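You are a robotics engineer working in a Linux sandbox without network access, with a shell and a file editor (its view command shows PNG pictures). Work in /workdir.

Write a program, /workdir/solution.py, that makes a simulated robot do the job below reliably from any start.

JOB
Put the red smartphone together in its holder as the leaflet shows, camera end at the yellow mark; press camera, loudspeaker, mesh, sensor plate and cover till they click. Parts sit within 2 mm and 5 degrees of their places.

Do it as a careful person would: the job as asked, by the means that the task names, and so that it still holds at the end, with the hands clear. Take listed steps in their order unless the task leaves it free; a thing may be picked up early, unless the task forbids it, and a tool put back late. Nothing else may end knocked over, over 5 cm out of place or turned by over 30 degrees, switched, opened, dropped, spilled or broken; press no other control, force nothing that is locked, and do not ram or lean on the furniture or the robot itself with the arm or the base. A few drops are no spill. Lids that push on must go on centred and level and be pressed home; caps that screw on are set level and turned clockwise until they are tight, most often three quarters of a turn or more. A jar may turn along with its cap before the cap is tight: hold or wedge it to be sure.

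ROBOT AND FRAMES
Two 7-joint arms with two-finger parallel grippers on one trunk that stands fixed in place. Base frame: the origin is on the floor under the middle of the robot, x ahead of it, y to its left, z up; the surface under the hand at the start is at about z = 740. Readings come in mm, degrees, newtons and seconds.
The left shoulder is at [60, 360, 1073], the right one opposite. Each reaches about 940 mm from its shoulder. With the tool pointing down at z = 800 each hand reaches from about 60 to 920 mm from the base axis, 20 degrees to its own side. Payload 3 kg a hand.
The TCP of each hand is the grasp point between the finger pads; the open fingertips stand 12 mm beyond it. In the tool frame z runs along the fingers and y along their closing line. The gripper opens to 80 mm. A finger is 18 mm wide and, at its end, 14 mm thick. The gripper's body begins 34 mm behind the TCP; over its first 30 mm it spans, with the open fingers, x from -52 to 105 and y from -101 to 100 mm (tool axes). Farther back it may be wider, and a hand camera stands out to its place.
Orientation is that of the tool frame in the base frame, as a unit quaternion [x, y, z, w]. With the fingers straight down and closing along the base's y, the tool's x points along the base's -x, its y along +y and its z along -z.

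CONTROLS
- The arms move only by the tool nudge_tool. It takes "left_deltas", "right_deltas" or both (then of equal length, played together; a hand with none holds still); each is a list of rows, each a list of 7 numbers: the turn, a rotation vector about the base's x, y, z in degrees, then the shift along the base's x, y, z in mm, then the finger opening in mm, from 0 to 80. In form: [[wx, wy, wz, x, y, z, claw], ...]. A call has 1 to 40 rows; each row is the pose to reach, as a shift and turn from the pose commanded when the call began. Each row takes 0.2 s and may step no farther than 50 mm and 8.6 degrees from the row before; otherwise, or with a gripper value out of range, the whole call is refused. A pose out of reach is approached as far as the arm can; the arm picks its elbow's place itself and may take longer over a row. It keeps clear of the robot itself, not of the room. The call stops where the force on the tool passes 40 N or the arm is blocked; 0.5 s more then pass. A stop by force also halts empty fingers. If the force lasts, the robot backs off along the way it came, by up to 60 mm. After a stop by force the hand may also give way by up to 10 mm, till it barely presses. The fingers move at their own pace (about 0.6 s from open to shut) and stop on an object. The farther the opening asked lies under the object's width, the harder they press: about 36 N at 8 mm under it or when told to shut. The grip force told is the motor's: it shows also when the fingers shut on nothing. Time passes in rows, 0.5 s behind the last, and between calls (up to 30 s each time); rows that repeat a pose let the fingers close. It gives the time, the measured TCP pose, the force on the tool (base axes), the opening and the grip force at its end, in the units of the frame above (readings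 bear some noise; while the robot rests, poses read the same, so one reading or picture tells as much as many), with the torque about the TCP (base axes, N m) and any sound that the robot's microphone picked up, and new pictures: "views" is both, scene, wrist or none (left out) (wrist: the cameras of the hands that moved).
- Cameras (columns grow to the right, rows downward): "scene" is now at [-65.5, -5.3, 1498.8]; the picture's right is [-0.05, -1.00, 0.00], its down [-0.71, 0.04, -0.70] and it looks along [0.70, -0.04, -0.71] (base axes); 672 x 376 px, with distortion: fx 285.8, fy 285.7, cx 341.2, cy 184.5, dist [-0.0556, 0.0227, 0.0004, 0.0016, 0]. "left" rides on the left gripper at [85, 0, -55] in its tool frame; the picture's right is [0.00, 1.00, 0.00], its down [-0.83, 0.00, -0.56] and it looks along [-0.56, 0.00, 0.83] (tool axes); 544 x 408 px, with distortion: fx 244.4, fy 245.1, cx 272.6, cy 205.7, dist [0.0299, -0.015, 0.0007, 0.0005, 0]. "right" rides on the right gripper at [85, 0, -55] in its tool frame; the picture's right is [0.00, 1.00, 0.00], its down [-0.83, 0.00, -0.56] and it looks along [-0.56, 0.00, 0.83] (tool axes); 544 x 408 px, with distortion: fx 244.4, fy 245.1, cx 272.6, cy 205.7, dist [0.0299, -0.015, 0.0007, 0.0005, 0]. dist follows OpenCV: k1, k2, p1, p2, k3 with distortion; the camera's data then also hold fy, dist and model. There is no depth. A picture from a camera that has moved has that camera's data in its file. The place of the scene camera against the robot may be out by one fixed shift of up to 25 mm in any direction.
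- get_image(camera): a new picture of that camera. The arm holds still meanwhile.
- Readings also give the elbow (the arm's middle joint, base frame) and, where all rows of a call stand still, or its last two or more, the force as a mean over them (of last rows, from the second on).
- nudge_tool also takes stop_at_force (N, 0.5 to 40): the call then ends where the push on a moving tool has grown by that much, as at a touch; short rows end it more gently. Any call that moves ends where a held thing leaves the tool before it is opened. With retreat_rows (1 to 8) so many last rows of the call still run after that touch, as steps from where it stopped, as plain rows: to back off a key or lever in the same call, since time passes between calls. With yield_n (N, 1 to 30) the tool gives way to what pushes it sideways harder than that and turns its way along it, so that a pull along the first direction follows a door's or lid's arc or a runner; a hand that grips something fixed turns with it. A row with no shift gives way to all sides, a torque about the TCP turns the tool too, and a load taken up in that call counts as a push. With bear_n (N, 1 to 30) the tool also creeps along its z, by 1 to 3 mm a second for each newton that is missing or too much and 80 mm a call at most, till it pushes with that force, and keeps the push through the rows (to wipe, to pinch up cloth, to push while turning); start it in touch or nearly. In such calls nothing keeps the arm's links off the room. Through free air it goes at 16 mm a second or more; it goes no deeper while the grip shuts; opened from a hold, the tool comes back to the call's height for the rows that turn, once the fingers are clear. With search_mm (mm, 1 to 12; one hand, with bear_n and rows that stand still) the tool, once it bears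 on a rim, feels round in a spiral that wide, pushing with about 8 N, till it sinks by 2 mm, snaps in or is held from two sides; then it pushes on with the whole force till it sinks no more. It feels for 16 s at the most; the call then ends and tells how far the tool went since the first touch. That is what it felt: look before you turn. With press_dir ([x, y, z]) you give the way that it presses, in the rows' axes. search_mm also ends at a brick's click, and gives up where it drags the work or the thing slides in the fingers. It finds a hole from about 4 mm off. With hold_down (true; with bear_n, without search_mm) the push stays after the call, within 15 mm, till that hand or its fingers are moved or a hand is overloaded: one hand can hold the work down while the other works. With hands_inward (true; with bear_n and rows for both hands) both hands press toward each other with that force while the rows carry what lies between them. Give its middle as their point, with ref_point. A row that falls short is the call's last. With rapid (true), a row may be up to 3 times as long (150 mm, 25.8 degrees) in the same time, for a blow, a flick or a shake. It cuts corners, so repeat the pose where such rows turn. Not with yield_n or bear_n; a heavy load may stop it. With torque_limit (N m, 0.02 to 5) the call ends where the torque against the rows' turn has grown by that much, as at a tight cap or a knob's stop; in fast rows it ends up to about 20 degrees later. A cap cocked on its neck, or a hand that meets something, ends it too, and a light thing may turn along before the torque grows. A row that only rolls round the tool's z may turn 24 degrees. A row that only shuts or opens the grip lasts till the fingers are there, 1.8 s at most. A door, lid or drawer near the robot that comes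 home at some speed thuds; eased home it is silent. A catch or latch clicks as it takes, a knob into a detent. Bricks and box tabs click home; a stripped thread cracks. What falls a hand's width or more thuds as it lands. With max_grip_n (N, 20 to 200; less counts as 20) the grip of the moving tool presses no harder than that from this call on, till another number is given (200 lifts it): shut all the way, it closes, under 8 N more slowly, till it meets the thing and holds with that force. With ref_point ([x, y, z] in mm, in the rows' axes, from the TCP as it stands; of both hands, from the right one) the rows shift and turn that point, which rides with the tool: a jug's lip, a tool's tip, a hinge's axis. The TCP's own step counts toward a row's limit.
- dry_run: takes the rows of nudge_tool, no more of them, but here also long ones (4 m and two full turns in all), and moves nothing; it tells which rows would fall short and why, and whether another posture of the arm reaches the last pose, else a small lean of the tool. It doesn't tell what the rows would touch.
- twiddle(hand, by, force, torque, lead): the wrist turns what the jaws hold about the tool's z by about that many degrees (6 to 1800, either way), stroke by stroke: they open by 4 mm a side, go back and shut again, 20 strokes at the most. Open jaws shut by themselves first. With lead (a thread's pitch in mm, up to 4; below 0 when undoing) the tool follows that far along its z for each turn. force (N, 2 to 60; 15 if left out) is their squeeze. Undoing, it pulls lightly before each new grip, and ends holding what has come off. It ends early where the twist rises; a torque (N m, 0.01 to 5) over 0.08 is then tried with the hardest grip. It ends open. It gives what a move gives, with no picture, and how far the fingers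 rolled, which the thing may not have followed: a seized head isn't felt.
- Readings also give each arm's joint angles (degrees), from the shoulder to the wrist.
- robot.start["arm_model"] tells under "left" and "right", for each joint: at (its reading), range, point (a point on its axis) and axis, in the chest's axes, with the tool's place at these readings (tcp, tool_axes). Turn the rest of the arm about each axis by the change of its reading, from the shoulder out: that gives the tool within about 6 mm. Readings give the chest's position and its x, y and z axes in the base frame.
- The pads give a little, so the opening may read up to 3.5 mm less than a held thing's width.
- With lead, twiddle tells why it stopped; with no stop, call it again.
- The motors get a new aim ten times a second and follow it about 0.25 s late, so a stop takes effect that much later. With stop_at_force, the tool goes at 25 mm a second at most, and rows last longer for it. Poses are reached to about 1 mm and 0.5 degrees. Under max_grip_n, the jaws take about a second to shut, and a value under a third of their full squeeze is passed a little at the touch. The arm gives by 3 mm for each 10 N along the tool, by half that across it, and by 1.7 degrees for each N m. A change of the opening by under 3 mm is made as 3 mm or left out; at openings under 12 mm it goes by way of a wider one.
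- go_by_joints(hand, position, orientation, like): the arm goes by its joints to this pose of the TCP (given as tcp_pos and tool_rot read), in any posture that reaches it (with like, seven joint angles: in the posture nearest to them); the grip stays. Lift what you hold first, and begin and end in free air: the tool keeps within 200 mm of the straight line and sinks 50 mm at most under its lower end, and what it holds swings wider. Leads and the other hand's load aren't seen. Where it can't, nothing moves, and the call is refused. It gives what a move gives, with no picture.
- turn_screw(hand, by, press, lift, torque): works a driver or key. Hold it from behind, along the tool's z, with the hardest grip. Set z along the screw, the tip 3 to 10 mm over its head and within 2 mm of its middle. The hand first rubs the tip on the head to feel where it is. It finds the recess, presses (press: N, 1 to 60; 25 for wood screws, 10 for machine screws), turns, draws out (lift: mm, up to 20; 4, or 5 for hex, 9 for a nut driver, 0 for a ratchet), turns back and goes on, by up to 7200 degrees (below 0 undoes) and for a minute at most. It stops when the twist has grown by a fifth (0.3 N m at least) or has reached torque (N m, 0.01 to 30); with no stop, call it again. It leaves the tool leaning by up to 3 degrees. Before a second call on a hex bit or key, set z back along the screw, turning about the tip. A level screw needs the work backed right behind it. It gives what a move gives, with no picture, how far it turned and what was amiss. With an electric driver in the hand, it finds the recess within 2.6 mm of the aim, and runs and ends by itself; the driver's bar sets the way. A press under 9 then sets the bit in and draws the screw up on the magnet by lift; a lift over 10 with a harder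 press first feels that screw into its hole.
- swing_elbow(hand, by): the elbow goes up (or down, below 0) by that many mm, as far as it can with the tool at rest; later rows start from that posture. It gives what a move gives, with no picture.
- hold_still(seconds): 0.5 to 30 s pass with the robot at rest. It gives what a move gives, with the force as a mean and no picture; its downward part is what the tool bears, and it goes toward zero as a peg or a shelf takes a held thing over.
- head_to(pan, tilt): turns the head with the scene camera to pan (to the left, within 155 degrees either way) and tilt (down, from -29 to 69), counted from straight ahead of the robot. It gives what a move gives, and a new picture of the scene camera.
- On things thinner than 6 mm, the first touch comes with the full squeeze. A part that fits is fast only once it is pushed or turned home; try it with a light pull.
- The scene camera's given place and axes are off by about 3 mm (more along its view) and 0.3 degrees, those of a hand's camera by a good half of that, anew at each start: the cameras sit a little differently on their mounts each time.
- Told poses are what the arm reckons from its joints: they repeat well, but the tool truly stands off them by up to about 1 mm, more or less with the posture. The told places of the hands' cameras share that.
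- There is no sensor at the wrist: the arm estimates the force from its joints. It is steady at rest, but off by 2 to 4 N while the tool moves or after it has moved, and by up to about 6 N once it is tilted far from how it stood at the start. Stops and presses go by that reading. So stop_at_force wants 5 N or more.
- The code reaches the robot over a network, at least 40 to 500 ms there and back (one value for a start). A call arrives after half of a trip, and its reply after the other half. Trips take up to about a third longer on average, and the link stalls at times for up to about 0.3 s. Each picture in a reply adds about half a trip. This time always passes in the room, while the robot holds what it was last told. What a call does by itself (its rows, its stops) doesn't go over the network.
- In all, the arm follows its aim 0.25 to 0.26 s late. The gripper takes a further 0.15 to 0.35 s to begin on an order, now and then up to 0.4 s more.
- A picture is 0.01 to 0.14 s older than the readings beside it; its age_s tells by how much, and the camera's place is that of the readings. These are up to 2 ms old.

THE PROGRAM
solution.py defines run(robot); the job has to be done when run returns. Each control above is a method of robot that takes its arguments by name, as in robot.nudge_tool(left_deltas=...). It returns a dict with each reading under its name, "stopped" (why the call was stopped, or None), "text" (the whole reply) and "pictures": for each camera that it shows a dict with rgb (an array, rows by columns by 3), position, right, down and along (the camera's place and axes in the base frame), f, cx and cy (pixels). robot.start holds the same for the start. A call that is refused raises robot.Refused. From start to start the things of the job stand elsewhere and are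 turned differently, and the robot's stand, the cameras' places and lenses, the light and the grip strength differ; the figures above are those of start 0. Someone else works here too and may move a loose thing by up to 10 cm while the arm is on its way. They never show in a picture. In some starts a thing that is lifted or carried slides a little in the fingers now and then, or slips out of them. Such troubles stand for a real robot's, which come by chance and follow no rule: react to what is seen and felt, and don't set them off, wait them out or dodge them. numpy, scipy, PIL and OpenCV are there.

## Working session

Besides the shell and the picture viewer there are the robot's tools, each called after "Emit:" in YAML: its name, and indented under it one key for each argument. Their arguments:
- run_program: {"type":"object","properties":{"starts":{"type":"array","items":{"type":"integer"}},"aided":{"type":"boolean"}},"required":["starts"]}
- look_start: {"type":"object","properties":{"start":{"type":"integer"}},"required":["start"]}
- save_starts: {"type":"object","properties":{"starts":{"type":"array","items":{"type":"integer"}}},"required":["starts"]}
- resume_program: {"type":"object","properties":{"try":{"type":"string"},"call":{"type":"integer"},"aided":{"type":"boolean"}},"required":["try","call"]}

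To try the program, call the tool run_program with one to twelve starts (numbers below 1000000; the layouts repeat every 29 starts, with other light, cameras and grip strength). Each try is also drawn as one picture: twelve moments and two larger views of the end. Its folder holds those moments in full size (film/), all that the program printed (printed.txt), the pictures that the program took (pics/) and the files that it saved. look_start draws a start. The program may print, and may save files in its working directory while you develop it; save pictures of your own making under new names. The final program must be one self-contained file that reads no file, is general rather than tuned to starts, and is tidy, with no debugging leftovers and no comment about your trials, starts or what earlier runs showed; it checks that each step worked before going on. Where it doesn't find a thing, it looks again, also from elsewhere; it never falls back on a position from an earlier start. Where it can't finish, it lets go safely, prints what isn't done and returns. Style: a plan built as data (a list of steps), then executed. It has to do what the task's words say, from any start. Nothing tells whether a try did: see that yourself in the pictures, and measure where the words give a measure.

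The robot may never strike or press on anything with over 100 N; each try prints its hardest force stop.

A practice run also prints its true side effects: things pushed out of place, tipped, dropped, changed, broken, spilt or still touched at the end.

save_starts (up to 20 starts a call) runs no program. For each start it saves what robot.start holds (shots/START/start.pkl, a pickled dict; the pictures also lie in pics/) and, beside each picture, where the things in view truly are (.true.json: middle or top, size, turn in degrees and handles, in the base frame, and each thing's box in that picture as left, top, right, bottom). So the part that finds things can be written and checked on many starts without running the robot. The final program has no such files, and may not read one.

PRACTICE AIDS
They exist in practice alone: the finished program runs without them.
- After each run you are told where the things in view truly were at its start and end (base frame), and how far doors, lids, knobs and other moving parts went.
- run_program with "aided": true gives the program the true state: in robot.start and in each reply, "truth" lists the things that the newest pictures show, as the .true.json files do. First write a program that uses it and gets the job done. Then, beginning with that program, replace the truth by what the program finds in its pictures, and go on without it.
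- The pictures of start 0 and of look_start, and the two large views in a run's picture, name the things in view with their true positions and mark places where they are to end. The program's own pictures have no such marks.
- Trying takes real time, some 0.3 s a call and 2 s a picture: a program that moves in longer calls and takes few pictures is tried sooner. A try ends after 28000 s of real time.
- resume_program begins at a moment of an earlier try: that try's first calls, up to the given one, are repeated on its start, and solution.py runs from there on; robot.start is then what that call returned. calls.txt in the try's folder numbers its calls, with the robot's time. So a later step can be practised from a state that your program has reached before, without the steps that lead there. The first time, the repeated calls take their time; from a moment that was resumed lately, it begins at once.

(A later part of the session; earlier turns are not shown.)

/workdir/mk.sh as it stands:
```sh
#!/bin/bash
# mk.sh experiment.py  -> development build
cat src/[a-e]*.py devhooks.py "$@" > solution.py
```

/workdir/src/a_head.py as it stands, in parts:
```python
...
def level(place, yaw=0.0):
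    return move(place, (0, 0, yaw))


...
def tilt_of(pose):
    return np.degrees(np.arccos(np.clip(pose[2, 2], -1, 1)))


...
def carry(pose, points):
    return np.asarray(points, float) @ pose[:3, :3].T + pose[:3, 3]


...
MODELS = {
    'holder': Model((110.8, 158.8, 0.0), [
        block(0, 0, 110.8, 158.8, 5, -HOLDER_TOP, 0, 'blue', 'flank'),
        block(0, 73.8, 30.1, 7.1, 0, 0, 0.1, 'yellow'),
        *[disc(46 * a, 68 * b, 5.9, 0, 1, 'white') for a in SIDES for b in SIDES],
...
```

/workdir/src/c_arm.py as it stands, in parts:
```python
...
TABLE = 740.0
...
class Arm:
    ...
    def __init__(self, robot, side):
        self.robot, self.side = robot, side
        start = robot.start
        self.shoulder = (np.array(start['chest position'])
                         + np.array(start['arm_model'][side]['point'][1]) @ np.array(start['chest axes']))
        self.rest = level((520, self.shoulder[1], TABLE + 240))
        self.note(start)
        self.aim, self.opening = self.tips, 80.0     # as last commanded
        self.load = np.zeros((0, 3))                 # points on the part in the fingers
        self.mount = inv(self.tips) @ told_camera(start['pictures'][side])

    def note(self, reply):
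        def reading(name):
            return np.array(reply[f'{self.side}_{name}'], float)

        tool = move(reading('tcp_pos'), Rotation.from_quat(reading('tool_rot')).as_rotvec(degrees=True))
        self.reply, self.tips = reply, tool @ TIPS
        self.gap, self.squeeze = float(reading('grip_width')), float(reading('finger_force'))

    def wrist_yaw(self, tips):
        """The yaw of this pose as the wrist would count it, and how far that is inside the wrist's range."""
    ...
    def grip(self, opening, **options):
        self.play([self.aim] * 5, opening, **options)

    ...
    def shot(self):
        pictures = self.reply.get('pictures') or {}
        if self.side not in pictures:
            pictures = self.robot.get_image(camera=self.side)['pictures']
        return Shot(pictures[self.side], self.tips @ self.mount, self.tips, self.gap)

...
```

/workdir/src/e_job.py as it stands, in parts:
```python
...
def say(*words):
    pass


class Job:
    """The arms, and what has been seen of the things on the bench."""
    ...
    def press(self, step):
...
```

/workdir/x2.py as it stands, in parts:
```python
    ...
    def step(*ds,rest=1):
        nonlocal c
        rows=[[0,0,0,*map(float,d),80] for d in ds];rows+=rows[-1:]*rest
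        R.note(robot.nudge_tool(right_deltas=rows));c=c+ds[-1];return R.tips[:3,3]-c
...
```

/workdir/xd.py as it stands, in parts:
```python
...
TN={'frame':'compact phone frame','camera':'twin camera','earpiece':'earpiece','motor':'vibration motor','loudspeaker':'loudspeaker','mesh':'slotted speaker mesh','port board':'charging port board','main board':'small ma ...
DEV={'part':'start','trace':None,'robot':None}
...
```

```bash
    """How far the points keep aside from the obstacles that they are not above; 6 mm is plenty."""
    least = 6.0
    for thing in obstacles:
        low = points[points[:, 2] < thing.top]
        least = (np.abs(carry(inv(thing.pose), low)[:, :2]) - thing.size[:2] / 2).max(axis=1).min(initial=least)
    return least


def edge_lift(model, pose):
    """How far its tilt lifts a thing's edges over its middle, across and along."""
    return np.abs(pose[2, :2]) * model.size[:2] / 2


def flattened(pose, height=None):
    return level((*pose[:2, 3], pose[2, 3] if height is None else height), yaw_of(pose))


def steadied(model, pose):
    """The pose without those tilts that are too slight to be told from none."""
    lean, yaw = lean_and_yaw(pose)
    return level(pose[:3, 3], yaw) @ move(turn=lean * np.r_[edge_lift(model, pose)[::-1] > 0.9, 0])
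E
cat > src/e_job.py <<'E'


# ---------------------------------------------------------------- the job

def say(*words):
    pass


class Job:
    """The arms, and what has been seen of the things on the bench."""

    def __init__(self, robot):
        self.robot = robot
        self.arms = [Arm(robot, 'left'), Arm(robot, 'right')]
        self.arm = self.arms[0]     # the arm at work; the other one is parked
        self.holder = None
        self.frame = None           # the frame's pose, once it is in the holder
        self.seated = set()         # the steps that are done
        self.clicked = set()
        self.sightings = {}         # for each part its likely places in the last survey
        self.last_seen = {}
        self.stands = {}            # the blocks on which the parts were laid out
        self.firm_stands = set()    # those of them that were measured closely
        self.failed = []            # moves that did not work on the part as it lies

    # ------------------------------------------------------------ moving

    def park(self, arm):
        self.travel(arm, arm.rest, height=TABLE + 70)

    def by_turns(self):
        return sorted(self.arms, key=lambda arm: arm is not self.arm)

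    def travel(self, arm, tips, opening=None, height=None, **options):
        """Up, over and down; a wide turn is made well away from the leaflet."""
        if arm is not self.arm:
            self.park(self.arm)
            self.arm = arm
        way, stations = gap_between(arm.aim, tips), [arm.aim, tips]
        turning = np.linalg.norm(way[3:]) > 30
        if turning:
            back = self.holder[:3, 1]
            stations[1:1] = [arm.drawn_in(move(-back * max(0, (pose[:3, 3] - self.holder[:3, 3]) @ back - 40)) @ pose)
                             for pose in stations]
        height = height or (TRAVEL if turning or np.linalg.norm(way[:3]) > 80 else HOVER)
        span = max(arm.gap, opening or 0)
        arm.go(*[arm.clear(pose, span, height) for pose in stations], tips, opening=opening, **options)

    def look(self, arm, tips, **options):
        self.travel(arm, tips, views='wrist', **options)
        return arm.shot()

    def overhead(self, arm, tips, model, pose, opening):
        """The hand, turned as at tips, with its camera over a thing; it leans toward the shoulder where it must."""
        turn = move(turn=turn_of(tips))
        ahead = 65 - np.abs(pose[:3, :3].T @ tips[:3, 0]) @ model.size / 2
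        home = np.cross([0, 0, 1], arm.shoulder - pose[:3, 3])
        for lean in range(0, 36, 3):
            view = move(pose[:3, 3], lean * home / np.linalg.norm(home)) @ turn @ move((ahead, 0, 24))
            view = arm.clear(view, opening, HOVER + 4)
            if arm.reaches(view):
                return view
        return arm.clear(raised(tips, 40), opening, HOVER)

    # ------------------------------------------------------------ the holder and the phone in it

    def find_holder(self):
        model, height = MODELS['holder'], TABLE + HOLDER_TOP
        pictures = self.robot.start['pictures']
        for pan in (0, 25, -25, None):
            shot = Shot(pictures['scene'], told_camera(pictures['scene']))
            for lead in spot([(shot, (680, 0))], model, height, 330):
                if lead.score > 0.2 and self.confirm_holder(lead.pose):
                    return
            if pan is not None:
                self.park(self.arm)
                pictures = self.robot.head_to(pan=pan, tilt=45)['pictures']
        raise LookupError('the holder was not found')

    def confirm_holder(self, guess):
        model = MODELS['holder']
        arm = min(self.arms, key=lambda arm: np.linalg.norm(arm.shoulder - guess[:3, 3]))
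        shot = self.look(arm, arm.drawn_in(level(guess[:3, 3] + (-60, 0, 130))))
        near = spot([(shot, guess[:2, 3])], model, guess[2, 3], 50, detail=3)
        if near[0].score < 0.25:
            return False
        ends = [fit([shot], model, near[0].pose @ level((0, 0, 0), flip), [5, 5, 0, 0, 0, 5], blurs=ROUGH)
                for flip in (0, 180)]
        say('holder', near[0].score, [(desc(end.pose), round(end.score, 2)) for end in ends])
        self.holder = max(ends, key=lambda end: end.score).pose
        return True

    def calibrate(self, arm):
        """Find the fingers in pictures with the bench behind them."""
        pictures = []
        for back in (130, 60):
            self.look(arm, level(self.holder[:3, 3] + (-back, 0.3 * arm.shoulder[1], 133)), opening=80)
            pictures.append((arm.reply['pictures'][arm.side], arm.gap))
        say('calibrated', arm.calibrate(pictures), desc(arm.mount))

    def over_holder(self, pose, margin=0):
        return bool((np.abs(carry(inv(self.holder), pose[:3, 3])[:2]) < MODELS['holder'].size[:2] / 2 + margin).all())

    def seat(self, step):
        return (self.holder if step is PLAN[0] else self.frame) @ move(step.seat)

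    def at_seat(self, step, pose):
        off = gap_between(self.seat(step), pose)
        return np.abs(off[:3]).max() < 4 and abs(off[5]) < 12

    def sits(self, step, pose):
        off = gap_between(self.seat(step), pose)
        proud = off[2] + edge_lift(MODELS[step.part], pose).sum()
        say('  SITS?', off, 'proud', round(proud, 2))
        return np.abs(off[:2]).max() < 1.0 and abs(off[5]) < 3 and proud < (2.6 if step.clicks else 1.2)

    def phone(self):
        """The holder and what has been put into it, lowest first."""
        return [(MODELS['holder'], self.holder)] + [
            (MODELS[step.part], self.frame @ move(step.seat)) for step in PLAN if step in self.seated]

    def see_phone(self, shots, in_front):
        """Bring the holder's and the frame's pose up to date."""
        things = self.phone()
        first = 0 if in_front[0][0].size[1] > 100 else 1    # a part as large as the frame leaves only the holder to see
        model, was = things[first]
        found = fit(shots, model, was, [2, 2, 1, 0, 0, 2], things[:first], things[first + 1:] + in_front,
                    blurs=QUICK + (0,))
        say('  phone', first, desc(found.pose), round(found.score, 2))
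        self.holder = found.pose @ inv(was) @ self.holder
        if self.seated:
            self.frame = found.pose @ inv(was) @ self.frame

    # ------------------------------------------------------------ finding a part

    def survey(self, turn=0):
        """Picture the bench from a raster of places, each turn from other ones, and look for all loose parts."""
        shift_x, shift_y, height, lean = [(0, 0, 133, 0), (-60, 60, 100, -15), (50, -50, 110, 0)][turn % 3]
        views = []
        for arm in self.by_turns():
            for x, y in ((90, -130), (230, -130), (230, 0), (90, 0)):
                place = (-np.sign(arm.shoulder[1]) * (x + shift_x), y + shift_y, height)
                tips = arm.drawn_in(self.holder @ level(place, 90) @ move(turn=(0, lean, 0)))
                if arm.reaches(tips):
                    views.append((self.look(arm, tips, opening=80), carry(tips, (15, 0, -height))))
        leads = []
        for step in (step for step in PLAN if step not in self.seated):
            model, height = MODELS[step.part], TABLE + PLINTH_TOP * (step.part != 'cover')
            leads += [(lead.score - 0.3 * self.over_holder(lead.pose), step.part, lead.pose)
                      for lead in spot(views, model, height, 120 + model.size[1] / 2)
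                      if lead.score > 0.2 and carry(inv(self.holder), lead.pose[:3, 3])[1] < BACK_OF_BENCH]
        self.sightings = {step.part: [] for step in PLAN}
        for _, part, pose in sorted(leads, key=lambda lead: -lead[0]):
            known = self.sightings[part] + [
                poses[0] for other, poses in self.sightings.items() if poses and other != 'cover' and part == 'mesh']
            if all(np.linalg.norm(pose[:2, 3] - other[:2, 3]) > 15 for other in known):
                self.sightings[part].append(pose)
        for part, poses in self.sightings.items():
            say('  sighted', part, [desc(p)[[0, 1, 5]].round() for p in poses[:2]])
            if poses and not self.seated and part != 'cover':
                self.stands.setdefault(part, Obstacle(poses[0], 0.8 * MODELS[part].size + 4, poses[0][2, 3]))

    def leads(self, step):
        """Places at which to look for a part, the likeliest first; the bench is pictured anew when they run out."""
        if step.part in self.last_seen:
            yield self.last_seen[step.part]
        elif self.sightings:
            yield from self.sightings[step.part][:1]
        self.last_seen.pop(step.part, None)
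        for turn in range(4):
            self.survey(turn)
            yield from self.sightings[step.part][:turn + 2]
            yield self.seat(step)

    def find(self, step):
        """Where the part lies, and the grip to take it with."""
        for guess in self.leads(step):
            say('lead', desc(guess), 0)
            if (found := self.examine(step, guess)):
                self.last_seen[step.part] = found[0]
                return found
        raise LookupError(f'the {step.part} was not found')

    def recognise(self, step, shot, guess):
        model = MODELS[step.part]
        behind = self.phone() if self.over_holder(guess, 40) else []
        best = Fit(guess, 0)
        if self.over_holder(guess):
            best = fit([shot], model, guess, [3, 3, 0, 4, 4, 8], behind, blurs=ROUGH[2:])
        if best.score < 0.4:
            for lead in spot([(shot, guess[:2, 3])], model, guess[2, 3], 25, detail=2, count=1):
                for flip in (0,) if model.symmetric else (0, 180):
                    start = lead.pose @ level((0, 0, 0), flip)
                    found = fit([shot], model, start, [3, 3, 3, 6, 6, 8], behind, blurs=ROUGH)
                    say('  spot', round(lead.score, 2), flip, round(found.score, 2))
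                    best = max(best, found, key=lambda one: one.score)
        return best

    def facing(self, model, pose):
        """Of a symmetric part's two poses, the one that is turned more like its seat."""
        backward = model.symmetric and abs(wrap(yaw_of(pose) - yaw_of(self.holder))) > 100
        return pose @ level((0, 0, 0), 180 * backward)

    def examine(self, step, guess):
        """Measure a part from above and from the side; None if it is not there."""
        model = MODELS[step.part]
        for _ in range(3):
            guess = self.facing(model, guess)
            if not (grip := self.choose(step, guess)):
                return None
            arm, wide = grip.arm, min(80, (grip.way.width if grip.way else 50) + 30)
            above = self.look(arm, self.overhead(arm, grip.tips, model, guess, wide), opening=wide)
            if self.over_holder(guess):
                self.see_phone([above], [(model, guess)])
            pose, score = self.recognise(step, above, guess)
            say('  above', arm.side, grip.way and desc(grip.way.hold), round(grip.opening), grip.hinge, desc(pose), round(score, 2))
            if score < 0.2:
                return None
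            if model.symmetric and abs(wrap(yaw_of(pose) - yaw_of(guess))) > 90:
                pose = pose @ level((0, 0, 0), 180)
            moved, seen_from, guess = gap_between(guess, pose), guess[:3, 3], flattened(pose)
            if np.abs(moved[[0, 1, 5]]).max() < 12:
                break
        beside = self.look(arm, arm.drawn_in(arm.clear(move(pose[:3, 3] - seen_from) @ grip.tips, wide, HOVER)))
        pose, score = self.triangulate(step, above, beside, pose)
        say('  both', desc(pose), round(score, 2), 'lift', edge_lift(model, pose).round(2))
        if score < 0.2:
            return None
        lying = steadied(model, pose)
        if not self.over_holder(pose) and tilt_of(lying) < 1 and abs(pose[2, 3] - TABLE - PLINTH_TOP) < 2:
            if step.part not in self.firm_stands and step.part != 'cover':
                self.stands[step.part] = Obstacle(lying, 0.8 * model.size, pose[2, 3])
                self.firm_stands.add(step.part)
        grip = self.choose(step, lying)
        return grip and (pose if self.at_seat(step, pose) else lying, grip)

    def triangulate(self, step, above, beside, pose):
        """The pose that suits both pictures, from one that suits the first."""
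        model, shots, behind = MODELS[step.part], [above, beside], []
        if self.over_holder(pose, 40):
            self.see_phone(shots, [(model, pose)])
            behind = self.phone()
        ray = pose[:3, 3] + (0, 0, model.size[2]) - above.camera[:3, 3]
        depths = [move(ray / ray[2] * (height - pose[2, 3])) @ pose for height in np.arange(TABLE, TABLE + 25, 1.5)]
        pose = max(depths, key=lambda depth: fit([beside], model, depth, [0] * 6, behind, blurs=[1.2]).score)
        found = fit(shots, model, pose, [2, 2, 2, 8, 8, 5], behind, blurs=(2.0, 1.4, 0.8, 0.4, 0, 0))
        if model.symmetric:
            return found
        turned = fit(shots, model, found.pose @ level((0, 0, 0), 180), [1, 1, 0, 0, 0, 0], behind, blurs=(0.8, 0))
        say('  turned', round(turned.score, 2))
        return max(found, turned, key=lambda one: one.score)

    # ------------------------------------------------------------ choosing a grip

    def obstacles(self, step, pose):
        """What the fingers could meet near a part; at its seat the plan's own grip keeps clear of all."""
        if self.at_seat(step, pose):
            return []
        things = [Obstacle(self.holder, MODELS['holder'].size, self.holder[2, 3])]
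        things += [Obstacle(self.holder @ move(middle), np.array(size), self.holder[2, 3] + BRACKET_TOP)
                   for middle, size in BRACKETS]
        things += [Obstacle(place, model.size, place[2, 3] + model.top) for model, place in self.phone()[1:]]
        for other in PLAN:
            if other is not step and other not in self.seated and self.sightings.get(other.part):
                model, place = MODELS[other.part], self.sightings[other.part][0]
                things.append(Obstacle(place, model.size + 4, place[2, 3] + model.top + MAT_TOP))
        things += [stand for stand in self.stands.values() if np.linalg.norm(stand.pose[:3, 3] - pose[:3, 3]) > 5]
        return [thing for thing in things if np.linalg.norm(thing.pose[:2, 3] - pose[:2, 3]) < 250]

    def awkwardness(self, arm, tips):
        """A cost for a hand that turns its camera away from the robot, comes near the leaflet or is not at work."""
        points = carry(inv(self.holder) @ tips, hand_points(80))
        beyond = max(0, (points[:, 1] - 0.5 * points[:, 2]).max() - BACK_OF_BENCH)
        turned = abs(wrap(yaw_of(tips) - heading(tips[:3, 3] - arm.shoulder)))
        return 0.5 * beyond + turned / 30 + 3 * (arm is not self.arm)

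    def choose(self, step, pose):
        """A grip on the part or, where there is none, a fingertip on its top."""
        return self.pinch(step, pose) or self.poke(carry(pose, (0, 0, MODELS[step.part].top)))

    def poke(self, point):
        """Shut fingers on a point; they lean where the arm needs that."""
        for leans in ((0, -8, -15), range(20, 41, 5)):
            for arm, lean in product(self.by_turns(), leans):
                tips = (level(point, yaw_of(self.holder) + (-90 if lean > 0 else 90)) @ move(turn=(0, lean, 0))
                        @ move((-LOWEST_EDGE * np.sign(lean), 0, 0)))
                if arm.reaches(tips):
                    return Grip(arm, tips, 0, None, None)
        return None

    def pinch(self, step, pose):
        """The cheapest grip that is free of obstacles and within reach, at best at the part's seat too."""
        model, obstacles, in_phone = MODELS[step.part], self.obstacles(step, pose), self.at_seat(step, pose)
        ground = carry(pose, underside(model))[:, 2].min()

        def least_hinge(arm, place, way, start):
            angles = [0] if way.across else range(start, 11, 2)
            return next((angle for angle in angles if arm.reaches(place @ hinged(model, angle) @ way.hold)), None)

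        best, least = None, np.inf
        for way, arm in product(ways_to_hold(step), self.arms):
            if way.cost >= least:
                break
            if in_phone and (way.swing or not way.direct):
                continue
            squared = pose @ swung(way)
            if (tipped := least_hinge(arm, squared, way, step.hinge * in_phone)) is None:
                continue
            if way.swing and clearance(carry(raised(squared, 2), underside(model)), obstacles) < 0:
                continue
            tips, askew = squared @ hinged(model, tipped) @ way.hold, np.radians(abs(way.swing))
            if any(np.abs(gap_between(tips, other)).max() < 3 for other in self.failed):
                continue
            hinge = least_hinge(arm, self.seat(step), way, step.hinge) if way.direct else None
            cost = way.cost + self.awkwardness(arm, tips) + (0.5 if in_phone else 2) * tipped
            cost += DETOUR * way.direct if hinge is None else 0.7 * hinge
            for room in (2.5,) if in_phone else (7, 2.5):
                opening = min(80, way.width / np.cos(askew) + FINGER_WIDTH * np.tan(askew) + 2 * room)
                points = carry(tips, hand_points(opening, room))
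                lift = 0 if tipped else max(0, ground + 0.3 - points[:, 2].min())
                free = clearance(points + (0, 0, lift), obstacles)
                total = cost + 5 * (room < 7) + 10 * lift + (6 - free) ** 2
                if free > 0.5 and lift < model.size[2] - step.height - 1 and total < least:
                    best, least = Grip(arm, raised(tips, lift), opening, way, hinge), total
        return best

    # ------------------------------------------------------------ handling

    def in_hand(self, step, shot, held, behind):
        """The part's pose in the fingers; they centre it and square it, but it may ride up or tip between them."""
        spread = [0.2, 0, 1.5, 2, 0, 0] if step.across else [0, 0.2, 1.5, 0, 2, 0]
        found = fit([shot], MODELS[step.part], shot.tips @ held, spread, behind, held=True)
        say('  held', gap_between(shot.tips @ held, found.pose), round(found.score, 2))
        return Fit(inv(shot.tips) @ found.pose, found.score)

    def pick(self, step, pose, grip):
        """Take the part up; gives its pose in the fingers."""
        arm, tips, model = grip.arm, grip.tips, MODELS[step.part]
        self.failed.append(tips)
        self.travel(arm, arm.clear(tips, grip.opening, HOVER), opening=grip.opening, rest=2)
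        down = arm.settle(tips, (0.7, 0.7, 0.3))
        miss = gap_between(arm.tips, tips)
        say('  at grip', arm.side, desc(grip.way.hold), grip.way.swing, round(grip.opening), grip.hinge, down, miss)
        if miss[2] < -1.6:
            raise Trouble('the fingers did not get down beside it')
        arm.grip(0, max_grip_n=20, views='wrist')
        say('  gap', arm.gap)
        if not -4.5 < arm.gap - grip.way.width < 1.5:
            raise Trouble(f'the fingers closed to {arm.gap:.1f} mm on it')
        held = move((miss[0], 0, miss[2]), (0, miss[4], 0)) @ inv(grip.way.hold)
        if grip.hinge is not None:
            held = self.in_hand(step, arm.shot(), held, self.phone() if self.over_holder(pose) else []).pose
        arm.load = carry(held, underside(model))
        arm.go(raised(arm.aim, 6), step=3)
        self.failed = []
        del self.last_seen[step.part]
        return held

    def let_go(self, arm, room=5):
        """Open, wider if the fingers still press on something, and rise."""
        for _ in range(3):
            arm.grip(arm.gap + room)
            if arm.squeeze < 4:
                break
        arm.load = arm.load[:0]
        arm.go(arm.clear(raised(arm.aim, 6), arm.gap, HOVER), step=10)

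    def set_down(self, arm):
        """Lower whatever the fingers hold till it is borne, and let go."""
        if len(arm.load):
            arm.grip(0)
            if arm.gap > 2:
                arm.play(arm.line(arm.aim, raised(arm.aim, TABLE - arm.aim[2, 3]), 2.0), stop_at_force=6)
        self.let_go(arm)

    def place(self, step, grip, held):
        arm, model = grip.arm, MODELS[step.part]

        def goal():
            return self.seat(step) @ hinged(model, grip.hinge) @ inv(held)

        gap = arm.gap
        above = self.look(arm, self.overhead(arm, goal(), model, self.seat(step), gap))
        self.see_phone([above], [(model, arm.tips @ held)])
        beside = self.look(arm, raised(goal(), 11 if model.size[1] > 100 else 7))
        if abs(arm.gap - gap) > 2:
            raise Trouble('it slipped in the fingers')
        held = self.in_hand(step, beside, held, self.phone()).pose
        self.see_phone([above, beside], [(model, shot.tips @ held) for shot in (above, beside)])
        if arm.settle(raised(goal(), 3.5), (0.3, 0.3, 0.6)):
            arm.settle(raised(goal(), 0.5), (0.3, 0.3, 0.6))
        say('  placed', arm.reply['stopped'], gap_between(self.seat(step) @ hinged(model, grip.hinge), arm.tips @ held))
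        self.last_seen[step.part] = self.seat(step)
        self.let_go(arm, 14 if step.across else 5)

    def lay_aside(self, step, grip, held):
        """Lay a part on an empty stand, or else before the holder, where it can be taken with a better grip."""
        arm, model = grip.arm, MODELS[step.part]
        empty = [self.stands[other.part] for other in PLAN
                 if other.part in self.firm_stands and (other is step or other in self.seated)]
        places = [stand.pose for stand in empty if (stand.size[:2] > 0.75 * model.size[:2]).all()]
        places.sort(key=lambda place: np.linalg.norm(place[:3, 3] - arm.tips[:3, 3]))
        places += [self.holder @ move((0, -back - model.size[1] / 2, -HOLDER_TOP)) for back in (100, 130)]
        for place, turn in product(places, (0, 180)):
            place = place @ level((0, 0, 0), turn)
            goal = place @ inv(held)
            points = np.vstack([carry(goal, hand_points(arm.gap + 5)), carry(raised(place, 3), underside(model))])
            if arm.reaches(goal) and clearance(points, self.obstacles(step, place)) > 2:
                if (again := self.pinch(step, self.facing(model, place))) and again.hinge is not None:
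                    break
        else:
            raise Trouble('there is no place to lay it down')
        say('  aside', desc(place))
        self.travel(arm, raised(goal, 6))
        self.last_seen[step.part] = place
        self.set_down(arm)

    def touch_down(self, grip):
        self.travel(grip.arm, raised(grip.tips, 10), opening=0, rest=3)
        grip.arm.go(raised(grip.tips, 3))

    def drag(self, step, pose, grip):
        """Draw a part along under a fingertip, toward a place where it can be gripped."""
        arm, obstacles = grip.arm, self.obstacles(step, pose)
        points = carry(pose, underside(MODELS[step.part])) + (0, 0, 1)
        flat, room = flattened(pose, points[:, 2].min() - 1), min(0.5, clearance(points, obstacles))
        for length, turn in product((25, 45, 80), (0, -30, 30, -60, 60, -90, 90, -135, 135, 180)):
            shift = carry(level((0, 0, 0), heading(arm.shoulder - pose[:3, 3]) + turn), (length, 0, 0))
            swept = np.vstack([points + share * shift for share in (0.25, 0.5, 0.75, 1)])
            tried = any(np.linalg.norm(shift - other[:3, 3]) < 1 for other in self.failed)
            if not tried and clearance(swept, obstacles) >= room and self.pinch(step, move(shift) @ flat):
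                break
        else:
            raise LookupError(f'the {step.part} cannot be gripped where it lies')
        say('  drag', shift)
        self.failed.append(move(shift))
        self.touch_down(grip)
        arm.play([arm.aim] * 4 + arm.line(arm.aim, move(1.2 * shift) @ arm.aim, 4), bear_n=6, press_dir=[0, 0, -1])
        self.last_seen[step.part] = move(shift) @ flat
        arm.go(raised(arm.tips, 15), step=8)

    def press(self, step):
        """Press on the part with shut fingers till it clicks."""
        if not (grip := self.poke(carry(self.seat(step), (0, 0, MODELS[step.part].top)))):
            raise LookupError(f'the {step.part} is too far away to be pressed')
        self.touch_down(grip)
        for force in (22, 30):
            reply = grip.arm.play([grip.arm.aim] * 10, bear_n=force, press_dir=[0, 0, -1])
            say('  pressed', force, reply['text'].partition('heard')[2][:10], gap_between(grip.tips, grip.arm.tips))
            if any(sound in reply['text'].partition('heard')[2] for sound in ('snap', 'click')):
                self.clicked.add(step)
                break
        grip.arm.go(raised(grip.tips, 12), step=8)

    # ------------------------------------------------------------ the steps

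    def look_over(self):
        """See that the parts which merely lie in the frame are still in their places."""
        for step in PLAN:
            if step.part in LOOSE_UNDER_COVER:
                self.seated.remove(step)
                self.last_seen[step.part] = self.seat(step)
                self.do(step)

    def attempt(self, step):
        """Look at the part and do the next thing that it needs; True once it is in its place."""
        pose, grip = self.find(step)
        if self.sits(step, pose):
            if step is PLAN[0]:
                self.frame = flattened(pose, self.holder[2, 3])
            if step.clicks and step not in self.clicked:
                self.press(step)
            if step in self.clicked or not step.clicks:
                return True
        if not grip.way:
            self.drag(step, pose, grip)
        elif grip.hinge is None or (step is PLAN[-1] and self.over_holder(pose)):
            self.lay_aside(step, grip, self.pick(step, pose, grip))
        else:
            self.place(step, grip, self.pick(step, pose, grip))
        return False

    def do(self, step):
        self.failed = []
        for _ in range(TRIES):
            try:
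                if self.attempt(step):
                    self.seated.add(step)
                    return
            except Trouble as trouble:
                print(f'{step.part}: {trouble}; trying again')
                self.set_down(self.arm)
        raise LookupError(f'the {step.part} could not be seated')


def run(robot):
    job = Job(robot)
    try:
        for arm in job.arms:
            arm.go(arm.rest)
        job.find_holder()
        for arm in job.arms:
            job.calibrate(arm)
        for step in PLAN:
            if step is PLAN[-1]:
                job.look_over()
            job.do(step)
            print(f'{step.part}: in its place')
    except (Trouble, LookupError) as reason:
        print(f"Stopped: {reason}. Not done: {', '.join(step.part for step in PLAN if step not in job.seated)}.")
    job.park(job.arm)
E
python - <<'E'
def sub(p,pairs):
    s=open(p).read()
    for a,b in pairs:
        assert s.count(a)==1,(p,a,s.count(a))
        s=s.replace(a,b)
    open(p,'w').write(s)
sub('/workdir/src/a_head.py',[
("        self.top = max(corners[:, 2].max() for _, corners in self.patches)\n","        heights = np.vstack([corners for _, corners in self.patches])[:, 2]\n        self.foot, self.top = heights.min(), heights.max()\n"),
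("PLINTH_TOP = 10.0\n","""PLINTH_TOP = 10.0
BRACKET_TOP = 8.3           # over the holder
BRACKETS = [((x * a, y * b, 0), size) for a in SIDES for b in SIDES
            for x, y, size in ((31.9, 58.5, (4.8, 17.8)), (25.4, 65.0, (17.8, 4.8)))]
"""),
("""        *[wall(31.9 * a, 58.5 * b, 4.8, 17.8, 0, 4.7, 8.3) for a in SIDES for b in SIDES],
        *[wall(25.4 * a, 65.0 * b, 17.8, 4.8, 0, 4.7, 8.3) for a in SIDES for b in SIDES]]),""","""        *[wall(*middle[:2], *size, 0, 4.7, BRACKET_TOP) for middle, size in BRACKETS]]),"""),
('''def at_least(pose, height):
    return raised(pose, max(0, height - pose[2, 3]))


''',''),
])
E
cat > t7.py <<'E'
from dev import *
from lay import *
import time
H=pickle.load(open('holders.pkl','rb'))
class R: pass
def setup(s):
    r=R();r.start=pickle.load(open(f'shots/{s}/start.pkl','rb'));J=Job(r);T=layout(s)
    y=min((-30,20,70),key=lambda v:abs(v-H[s][0][1]))
    J.holder=J.frame=level((747.5,y,752),-90) if s!=28 else level((692,13,752),-45)
    for st in PLAN:
        if TN[st.part] not in T: continue
        c=T[TN[st.part]];P=level((*c['centre'][:2],740 if st.part=='cover' else 750),c['yaw']);J.sightings[st.part]=[P]
        if st.part!='cover': J.stands[st.part]=Obstacle(P,.8*MODELS[st.part].size,750);J.firm_stands.add(st.part)
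    return J
def tell(st,P,g):
    if not g: return st.part[:5]+' NONE'
    if g.way is None: return st.part[:5]+f' DRAG {tilt_of(g.tips):.0f}'
    h=g.way.hold;lean=-np.degrees(np.arcsin(h[2,0]));off=h[1,3] if g.way.across else 0;tip=tilt_of(g.tips@inv(h));sw=g.way.swing
    return f"{st.part[:3]} {g.arm.side[0]}{yaw_of(h):.0f}"+(f" l{lean:.0f}" if abs(lean)>1 else '')+(f" o{off:.0f}" if off else '')+(f' SW{sw:.0f}' if sw else '')+(f" t{tip:.0f}" if tip>.5 else '')+(f" h{g.hinge}" if g.hinge!=0 else '')+(' tight' if g.opening<g.way.width+8 else '')
if __name__=='__main__':
  for s in range(29):
    J=setup(s);out=[];t=time.time()
    for st in PLAN:
        if st.part not in J.sightings: continue
        P=J.sightings[st.part][0];g=J.choose(st,P);J.seated.add(st)
        if g: J.arm=g.arm
        out.append(tell(st,P,g))
    print(s,'; '.join(out),round(time.time()-t,1))
E
python t7.py
```

```text
0 fra l90; cam r180 h8; ear r180 h6; mot r180 h7; lou r180; mes r180; por r180; mai r90; sen r90; bat r90; cov r90 0.1
1 fra l90; cam r180 h8; ear r180 h6; mot r180 h7; lou r180; mes r180; por r180; mai r90 l-5; sen r90; bat r90 l-5; cov r-90 o19 tight 0.1
2 fra l90; cam r180 h8; ear r180 h6; mot r180 h7; lou r180; mes r180; por r180; mai r90; sen r90; bat r90; cover DRAG 25 0.2
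3 fra l90; cam l0; ear r90 hNone; mot r90 hNone; lou r180; mes r180; por r180; mai r-90 l20; sen l90 l-15; bat r90 l-5; cov l-90 0.4
4 fra l90; cam r180 h8; ear r180 h6; mot r180 h7; lou r180; mes r180; por r180; mai r90; sen r90; bat r90; cov r-90 l5 o38 0.2
5 fra l90; cam l0 l-15 t2; ear r180 l-5 h10; mot r180 h9; lou r180; mes r180; por r180; mai r90 l-10; sen r90 l-10; bat r90; cov r-90 0.1
6 fra l90; cam r180 h8; ear r180 h6; mot r180 h7; lou r180; mes r180; por r180; mai r90 l-5; sen r90; bat r90 l-5; cov r-90 0.1
7 fra l90; cam r180 h8; ear r180 h6; mot r180 h7; lou r180; mes r180; por r180; mai r90; sen r90; bat r90; cov r-90 0.1
8 fra l90; cam r180 l-10 h10; ear r180 l-5 h10; mot r180 l-5 h7; lou r180; mes r180; por r180; mai r90 l-10; sen r90 l-10; bat r90; cov r90 0.1
9 fra l90; cam r180 h8; ear r180 h6; mot r180 h7; lou r180; mes r180; por r180; mai r90; sen r90; bat r90; cov r90 0.1
10 fra l90; cam r180 h8; ear r180 h6; mot r180 h7; lou r180; mes r180; por r180; mai r90; sen r90; bat r90; cov l90 l-10 tight 0.1
11 fra l90; cam r180 h8; ear r180 h6; mot r180 h7; lou r180; mes r180; por r180; mai r90; sen r90; bat r90; cov l-90 l-15 o38 hNone 0.2
12 fra l90; cam r180 h8; ear r180 h6; mot r180 h7; lou r180; mes r180; por r180; mai r90; sen r90; bat r90; cov r-90 l30 o-48 SW-20 hNone 0.2
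13 fra l90; cam l0; ear l0 h2; mot r90 hNone; lou r180; mes r180; por r180; mai r-90 l20; sen r-90 l20; bat r90 l-5; cov l90 o38 tight 0.3
14 fra l90; cam r180 h8; ear r180 h6; mot r180 h7; lou r180; mes r180; por r180; mai r90 l-5; sen r90; bat r90 l-5; cov l90 0.1
15 fra l90; cam l0 t6; ear l0 h2; mot l0 h7; lou l0; mes l0; por r180; mai r-90 l20; sen r-90 l20; bat r90 l-15; cov l-90 0.1
16 fra l90; cam r180 h8; ear r180 h6; mot r180 h7; lou r180; mes r180; por r180; mai r90; sen r90; bat r90; cov r-90 0.1
17 fra l90; cam r180 h8; ear r180 h6; mot r180 h7; lou r180; mes r180; por r180; mai r90; sen r90; bat r90; cov r90 0.1
18 fra l90; cam l0; ear l0 h2; mot r90 hNone; lou r180; mes r180; por r180; mai r-90 l20; sen r-90 l20; bat r90 l-5; cov l-90 0.2
19 fra l90; cam r180 h8; ear r180 h6; mot r180 h7; lou r180; mes r180; por r180; mai r90 l-5; sen r90; bat r90; cov r90 o19 0.1
20 fra l90; cam l0 l-5 t8; ear l0 l-10; mot l0 h7; lou l0; mes l0; por r180; mai r-90 l20; sen r-90 l20; bat r-90 l20; cov l-90 l-10 o-19 0.2
21 fra l90; cam l0 l-10 h2; ear r180 l-5 h10; mot r180 h9; lou r180; mes r180; por r180; mai r90 l-10; sen r90 l-10; bat r90; cov r90 0.1
22 fra l90; cam r180 h8; ear r180 h6; mot r180 h7; lou r180; mes r180; por r180; mai r90 l-5; sen r90; bat r90 l-5; cov l-90 l25 o38 0.4
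23 fra l90; cam r180 h8; ear r180 h6; mot r180 h7; lou r180; mes r180; por r180; mai r90 l-5; sen r90; bat r90 l-5; cov r-90 0.1
24 fra l90; cam r180 h8; ear r180 h6; mot r180 h7; lou r180; mes r180; por r180; mai r90 l-5; sen r90; bat r90 l-5; cov r-90 0.1
25 fra l90; cam r180 h8; ear r180 h6; mot r180 h7; lou r180; mes r180; por r180; mai r90; sen r90; bat r90; cov r-90 o-19 0.1
26 fra l90; cam l0; ear l0 h2; mot l0 h7; lou l0; mes l0; por r180; mai r-90 l20; sen l90 l-15; bat r90 l-5; cov l-90 0.1
27 fra l90; cam r180 h8; ear r180 h6; mot r180 h7; lou r180; mes r180; por r180; mai r90; sen r90; bat r90; cov r90 0.1
28 fra l90; cam r0; ear r0; mot r0 h7; lou r0; mes r0; por r0; mai r-90 l30 SW-10; sen r90 l-10; bat r90 l-10; cov r-90 0.1
```

```bash
cd /workdir && cat > sub.py <<'E'
def sub(p,*pairs):
    s=open('/workdir/src/'+p).read()
    for a,b in zip(pairs[::2],pairs[1::2]):
        assert s.count(a)==1,(p,a,s.count(a))
        s=s.replace(a,b)
    open('/workdir/src/'+p,'w').write(s)
E
python - <<'E'
from sub import sub
sub('c_arm.py',"level((520, self.shoulder[1], TABLE + 240))","level((500, 1.22 * self.shoulder[1], TABLE + 240))",
"        self.note(start)\n","        self.heard_click = False\n        self.note(start)\n",
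"float(reading('finger_force'))\n","float(reading('finger_force'))\n        self.heard_click |= any(sound in reply['text'].partition('heard')[2] for sound in ('snap', 'click'))\n")
sub('e_job.py',"        self.clicked = set()\n","",
"""            if any(sound in reply['text'].partition('heard')[2] for sound in ('snap', 'click')):
                self.clicked.add(step)
                break
""","""            if grip.arm.heard_click:
                break
""",
"""            if step.clicks and step not in self.clicked:
                self.press(step)
            if step in self.clicked or not step.clicks:
                return True
""","""            if step.clicks:
                self.press(step)
            if not step.clicks or any(arm.heard_click for arm in self.arms):
                return True
""",
"""        self.failed = []
        del self.last_seen[step.part]
""","""        self.begin_afresh()
        del self.last_seen[step.part]
""",
"""    def do(self, step):
        self.failed = []
""","""    def begin_afresh(self):
        self.failed = []
        for arm in self.arms:
            arm.heard_click = False

    def do(self, step):
        self.begin_afresh()
""")
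E
cat >> xd.py <<'E'
_ih=Job.in_hand
def in_hand(self,step,shot,held,behind):
    t=DEV['robot'].truth.get(TN[step.part]);m=MODELS[step.part]
    if t: say('   true-held',(np.array(t['centre'])-carry(shot.tips@held,(0,0,(m.top+m.foot)/2)))@shot.tips[:3,:3],'tilt',t['tilt'],'exp',round(tilt_of(shot.tips@held),1))
    return _ih(self,step,shot,held,behind)
Job.in_hand=in_hand
E
python t7.py | grep 'None\|NONE\|DRAG'; ./mk.sh xd.py
```

```text
2 fra l90; cam r180 h8; ear r180 h6; mot r180 h7; lou r180; mes r180; por r180; mai r90; sen r90; bat r90; cover DRAG 25 0.1
11 fra l90; cam r180 h8; ear r180 h6; mot r180 h7; lou r180; mes r180; por r180; mai r90; sen r90; bat r90; cov l-90 l-15 o38 hNone 0.1
12 fra l90; cam r180 h8; ear r180 h6; mot r180 h7; lou r180; mes r180; por r180; mai r90; sen r90; bat r90; cov r-90 l30 o-48 SW-20 hNone 0.1
```

Emit:
run_program:
  starts: [2,13,28,5]
  aided: true

```text
start 2: the program ran to its end; ended at 803 s after 358 calls; force stops 0; side effects: none; picture: runs/019_start2/film.png
truly, at the start (base frame, mm): compact phone frame middle [715.0, 166.0, 752.0], turned -83.0 degrees; earpiece middle [680.0, -224.0, 752.0], turned -85.0 degrees; vibration motor middle [630.0, -226.0, 752.0], turned -91.0 degrees; charging port board middle [732.0, -222.0, 752.0], turned -91.0 degrees; small main board middle [838.0, -217.0, 752.0], turned -86.0 degrees; compact battery middle [819.0, -136.0, 753.0], turned -90.0 degrees; twin camera middle [745.0, -139.0, 753.0], turned -92.0 degrees; loudspeaker middle [689.0, -141.0, 752.0], turned -85.0 degrees; slotted speaker mesh middle [633.0, -144.0, 751.0], turned -88.0 degrees; fingerprint sensor plate middle [784.0, -219.0, 750.0], turned -90.0 degrees; compact back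 cover middle [873.0, 94.0, 745.0], turned 12.0 degrees; parts mat middle [718.0, 123.0, 745.0], turned -85.0 degrees; new small screen middle [640.0, -370.0, 752.0], turned -90.0 degrees; parts mat middle [731.0, -182.0, 745.0], turned -88.0 degrees; parts mat middle [728.0, -370.0, 745.0], turned -90.0 degrees; keypad middle [712.0, -505.0, 762.0], turned -90.0 degrees
truly, at the end (base frame, mm): compact phone frame middle [748.0, -30.0, 754.0], turned -90.0 degrees; earpiece middle [800.0, -37.0, 758.0], turned -90.0 degrees; vibration motor middle [800.0, -51.0, 758.0], turned -90.0 degrees; charging port board middle [698.0, -17.0, 757.0], turned -90.0 degrees; small main board middle [779.0, -31.0, 757.0], turned -90.0 degrees; compact battery middle [738.0, -30.0, 758.0], turned -90.0 degrees; twin camera middle [800.0, -17.0, 759.0], turned -90.0 degrees; loudspeaker middle [698.0, -44.0, 758.0], turned -90.0 degrees; slotted speaker mesh middle [694.0, -44.0, 761.0], turned -90.0 degrees; fingerprint sensor plate middle [779.0, -31.0, 760.0], turned -90.0 degrees; compact back cover middle [721.0, 167.0, 748.0], turned -83.0 degrees; new small screen middle [640.0, -370.0, 752.0], turned -90.0 degrees; keypad middle [712.0, -505.0, 762.0], turned -90.0 degrees; parts mat middle [728.0, -370.0, 745.0], turned -90.0 degrees; front cover middle [738.0, -505.0, 760.0], turned -90.0 degrees; cracked small screen middle [764.0, -505.0, 760.0], turned -90.0 degrees
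sensor plate: the right arm stopped (stopped in row 3 (right hand): the held thing left the tool); trying again
sensor plate: the right arm stopped (stopped in row 2 (right hand): the held thing left the tool); trying again
Stopped: the cover could not be seated. Not done: cover.
calls 358 real 630

start 13: the program ran to its end; ended at 570 s after 271 calls; force stops 0; side effects: none; picture: runs/019_start13/film.png
truly, at the start (base frame, mm): compact phone frame middle [716.0, 292.0, 752.0], turned -89.0 degrees; earpiece middle [651.0, -158.0, 752.0], turned -85.0 degrees; vibration motor middle [601.0, -160.0, 752.0], turned -91.0 degrees; charging port board middle [703.0, -157.0, 752.0], turned -91.0 degrees; small main board middle [809.0, -154.0, 752.0], turned -86.0 degrees; compact battery middle [790.0, -72.0, 753.0], turned -90.0 degrees; twin camera middle [716.0, -75.0, 753.0], turned -92.0 degrees; loudspeaker middle [660.0, -76.0, 752.0], turned -85.0 degrees; slotted speaker mesh middle [604.0, -78.0, 751.0], turned -88.0 degrees; fingerprint sensor plate middle [755.0, -155.0, 750.0], turned -90.0 degrees; compact back cover middle [783.0, 171.0, 747.0], turned -80.0 degrees; new small screen middle [640.0, -270.0, 752.0], turned -90.0 degrees; parts mat middle [728.0, -270.0, 745.0], turned -90.0 degrees; parts mat middle [702.0, -117.0, 745.0], turned -88.0 degrees; keypad middle [712.0, -405.0, 762.0], turned -90.0 degrees; front cover middle [738.0, -405.0, 760.0], turned -90.0 degrees
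truly, at the end (base frame, mm): compact phone frame middle [748.0, 70.0, 754.0], turned -90.0 degrees; compact back cover middle [748.0, 70.0, 759.0], turned -90.0 degrees; keypad middle [712.0, -405.0, 762.0], turned -90.0 degrees; new small screen middle [640.0, -270.0, 752.0], turned -90.0 degrees; front cover middle [738.0, -405.0, 760.0], turned -90.0 degrees; cracked small screen middle [764.0, -405.0, 760.0], turned -90.0 degrees; red scrap tray middle [738.0, -535.0, 751.0], turned -90.0 degrees; parts mat middle [728.0, -270.0, 745.0], turned -90.0 degrees; parts mat middle [715.0, 248.0, 745.0], turned -91.0 degrees
calls 271 real 405

start 28: the program ran to its end; ended at 550 s after 227 calls; force stops 0; side effects: none; picture: runs/019_start28/film.png
truly, at the start (base frame, mm): compact phone frame middle [526.0, 131.0, 752.0], turned -50.0 degrees; earpiece middle [759.0, -178.0, 752.0], turned -45.0 degrees; vibration motor middle [722.0, -211.0, 752.0], turned -51.0 degrees; charging port board middle [797.0, -143.0, 752.0], turned -51.0 degrees; small main board middle [876.0, -72.0, 752.0], turned -46.0 degrees; compact battery middle [809.0, -22.0, 753.0], turned -50.0 degrees; twin camera middle [754.0, -71.0, 753.0], turned -52.0 degrees; loudspeaker middle [713.0, -109.0, 752.0], turned -45.0 degrees; slotted speaker mesh middle [671.0, -147.0, 751.0], turned -48.0 degrees; fingerprint sensor plate middle [836.0, -108.0, 750.0], turned -50.0 degrees; compact back cover middle [531.0, -8.0, 747.0], turned 123.0 degrees; parts mat middle [553.0, 97.0, 745.0], turned -52.0 degrees; new small screen middle [856.0, -304.0, 752.0], turned -45.0 degrees; parts mat middle [770.0, -113.0, 745.0], turned -48.0 degrees; leaflet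 middle [913.0, 225.0, 873.0], turned -34.0 degrees; parts mat middle [918.0, -242.0, 745.0], turned -45.0 degrees
truly, at the end (base frame, mm): compact phone frame middle [692.0, 12.0, 754.0], turned -45.0 degrees; earpiece middle [733.0, 45.0, 758.0], turned -44.0 degrees; vibration motor middle [743.0, 35.0, 758.0], turned -43.0 degrees; charging port board middle [647.0, -13.0, 757.0], turned -45.0 degrees; small main board middle [881.0, -58.0, 749.0], turned -29.0 degrees; compact battery middle [809.0, -22.0, 753.0], turned -50.0 degrees; twin camera middle [719.0, 59.0, 759.0], turned -46.0 degrees; loudspeaker middle [666.0, -33.0, 758.0], turned -45.0 degrees; slotted speaker mesh middle [663.0, -36.0, 761.0], turned -44.0 degrees; fingerprint sensor plate middle [836.0, -108.0, 750.0], turned -50.0 degrees; compact back cover middle [531.0, -8.0, 747.0], turned 123.0 degrees; parts mat middle [553.0, 97.0, 745.0], turned -52.0 degrees; new small screen middle [856.0, -304.0, 752.0], turned -45.0 degrees
main board: the fingers closed to 0.0 mm on it; trying again
main board: the fingers closed to 0.0 mm on it; trying again
Stopped: the main board was not found. Not done: main board, sensor plate, battery, cover.
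calls 227 real 372

start 5: the program ran to its end; ended at 163 s after 57 calls; force stops 0; side effects: none; picture: runs/019_start5/film.png
truly, at the start (base frame, mm): compact phone frame middle [705.0, 225.0, 752.0], turned -102.0 degrees; earpiece middle [654.0, -187.0, 752.0], turned -91.0 degrees; vibration motor middle [604.0, -184.0, 752.0], turned -97.0 degrees; charging port board middle [706.0, -190.0, 752.0], turned -97.0 degrees; small main board middle [811.0, -197.0, 752.0], turned -92.0 degrees; compact battery middle [801.0, -114.0, 753.0], turned -96.0 degrees; twin camera middle [727.0, -109.0, 753.0], turned -98.0 degrees; loudspeaker middle [671.0, -106.0, 752.0], turned -91.0 degrees; slotted speaker mesh middle [615.0, -102.0, 751.0], turned -94.0 degrees; fingerprint sensor plate middle [758.0, -193.0, 750.0], turned -96.0 degrees; compact back cover middle [616.0, 129.0, 747.0], turned -174.0 degrees; new small screen middle [640.0, -320.0, 752.0], turned -90.0 degrees; parts mat middle [694.0, 182.0, 745.0], turned -104.0 degrees; parts mat middle [708.0, -150.0, 745.0], turned -94.0 degrees; parts mat middle [728.0, -320.0, 745.0], turned -90.0 degrees; keypad middle [712.0, -455.0, 762.0], turned -90.0 degrees
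truly, at the end (base frame, mm): compact phone frame middle [663.0, 69.0, 754.0], turned -12.0 degrees; earpiece middle [654.0, -187.0, 752.0], turned -91.0 degrees; vibration motor middle [604.0, -184.0, 752.0], turned -97.0 degrees; charging port board middle [706.0, -190.0, 752.0], turned -97.0 degrees; small main board middle [811.0, -197.0, 752.0], turned -92.0 degrees; compact battery middle [801.0, -114.0, 753.0], turned -96.0 degrees; twin camera middle [727.0, -109.0, 753.0], turned -98.0 degrees; loudspeaker middle [671.0, -106.0, 752.0], turned -91.0 degrees; slotted speaker mesh middle [615.0, -102.0, 751.0], turned -94.0 degrees; fingerprint sensor plate middle [758.0, -193.0, 750.0], turned -96.0 degrees; compact back cover middle [609.0, 130.0, 747.0], turned 179.0 degrees; new small screen middle [640.0, -320.0, 752.0], turned -90.0 degrees; keypad middle [712.0, -455.0, 762.0], turned -90.0 degrees; front cover middle [738.0, -455.0, 760.0], turned -90.0 degrees; cracked small screen middle [764.0, -455.0, 760.0], turned -90.0 degrees; parts mat middle [728.0, -320.0, 745.0], turned -90.0 degrees
frame: the left arm stopped (stopped in row 13 (left hand): the held thing left the tool); trying again
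Stopped: the frame cannot be gripped where it lies. Not done: frame, camera, earpiece, motor, loudspeaker, mesh, port board, main board, sensor plate, battery, cover.
calls 57 real 132
```

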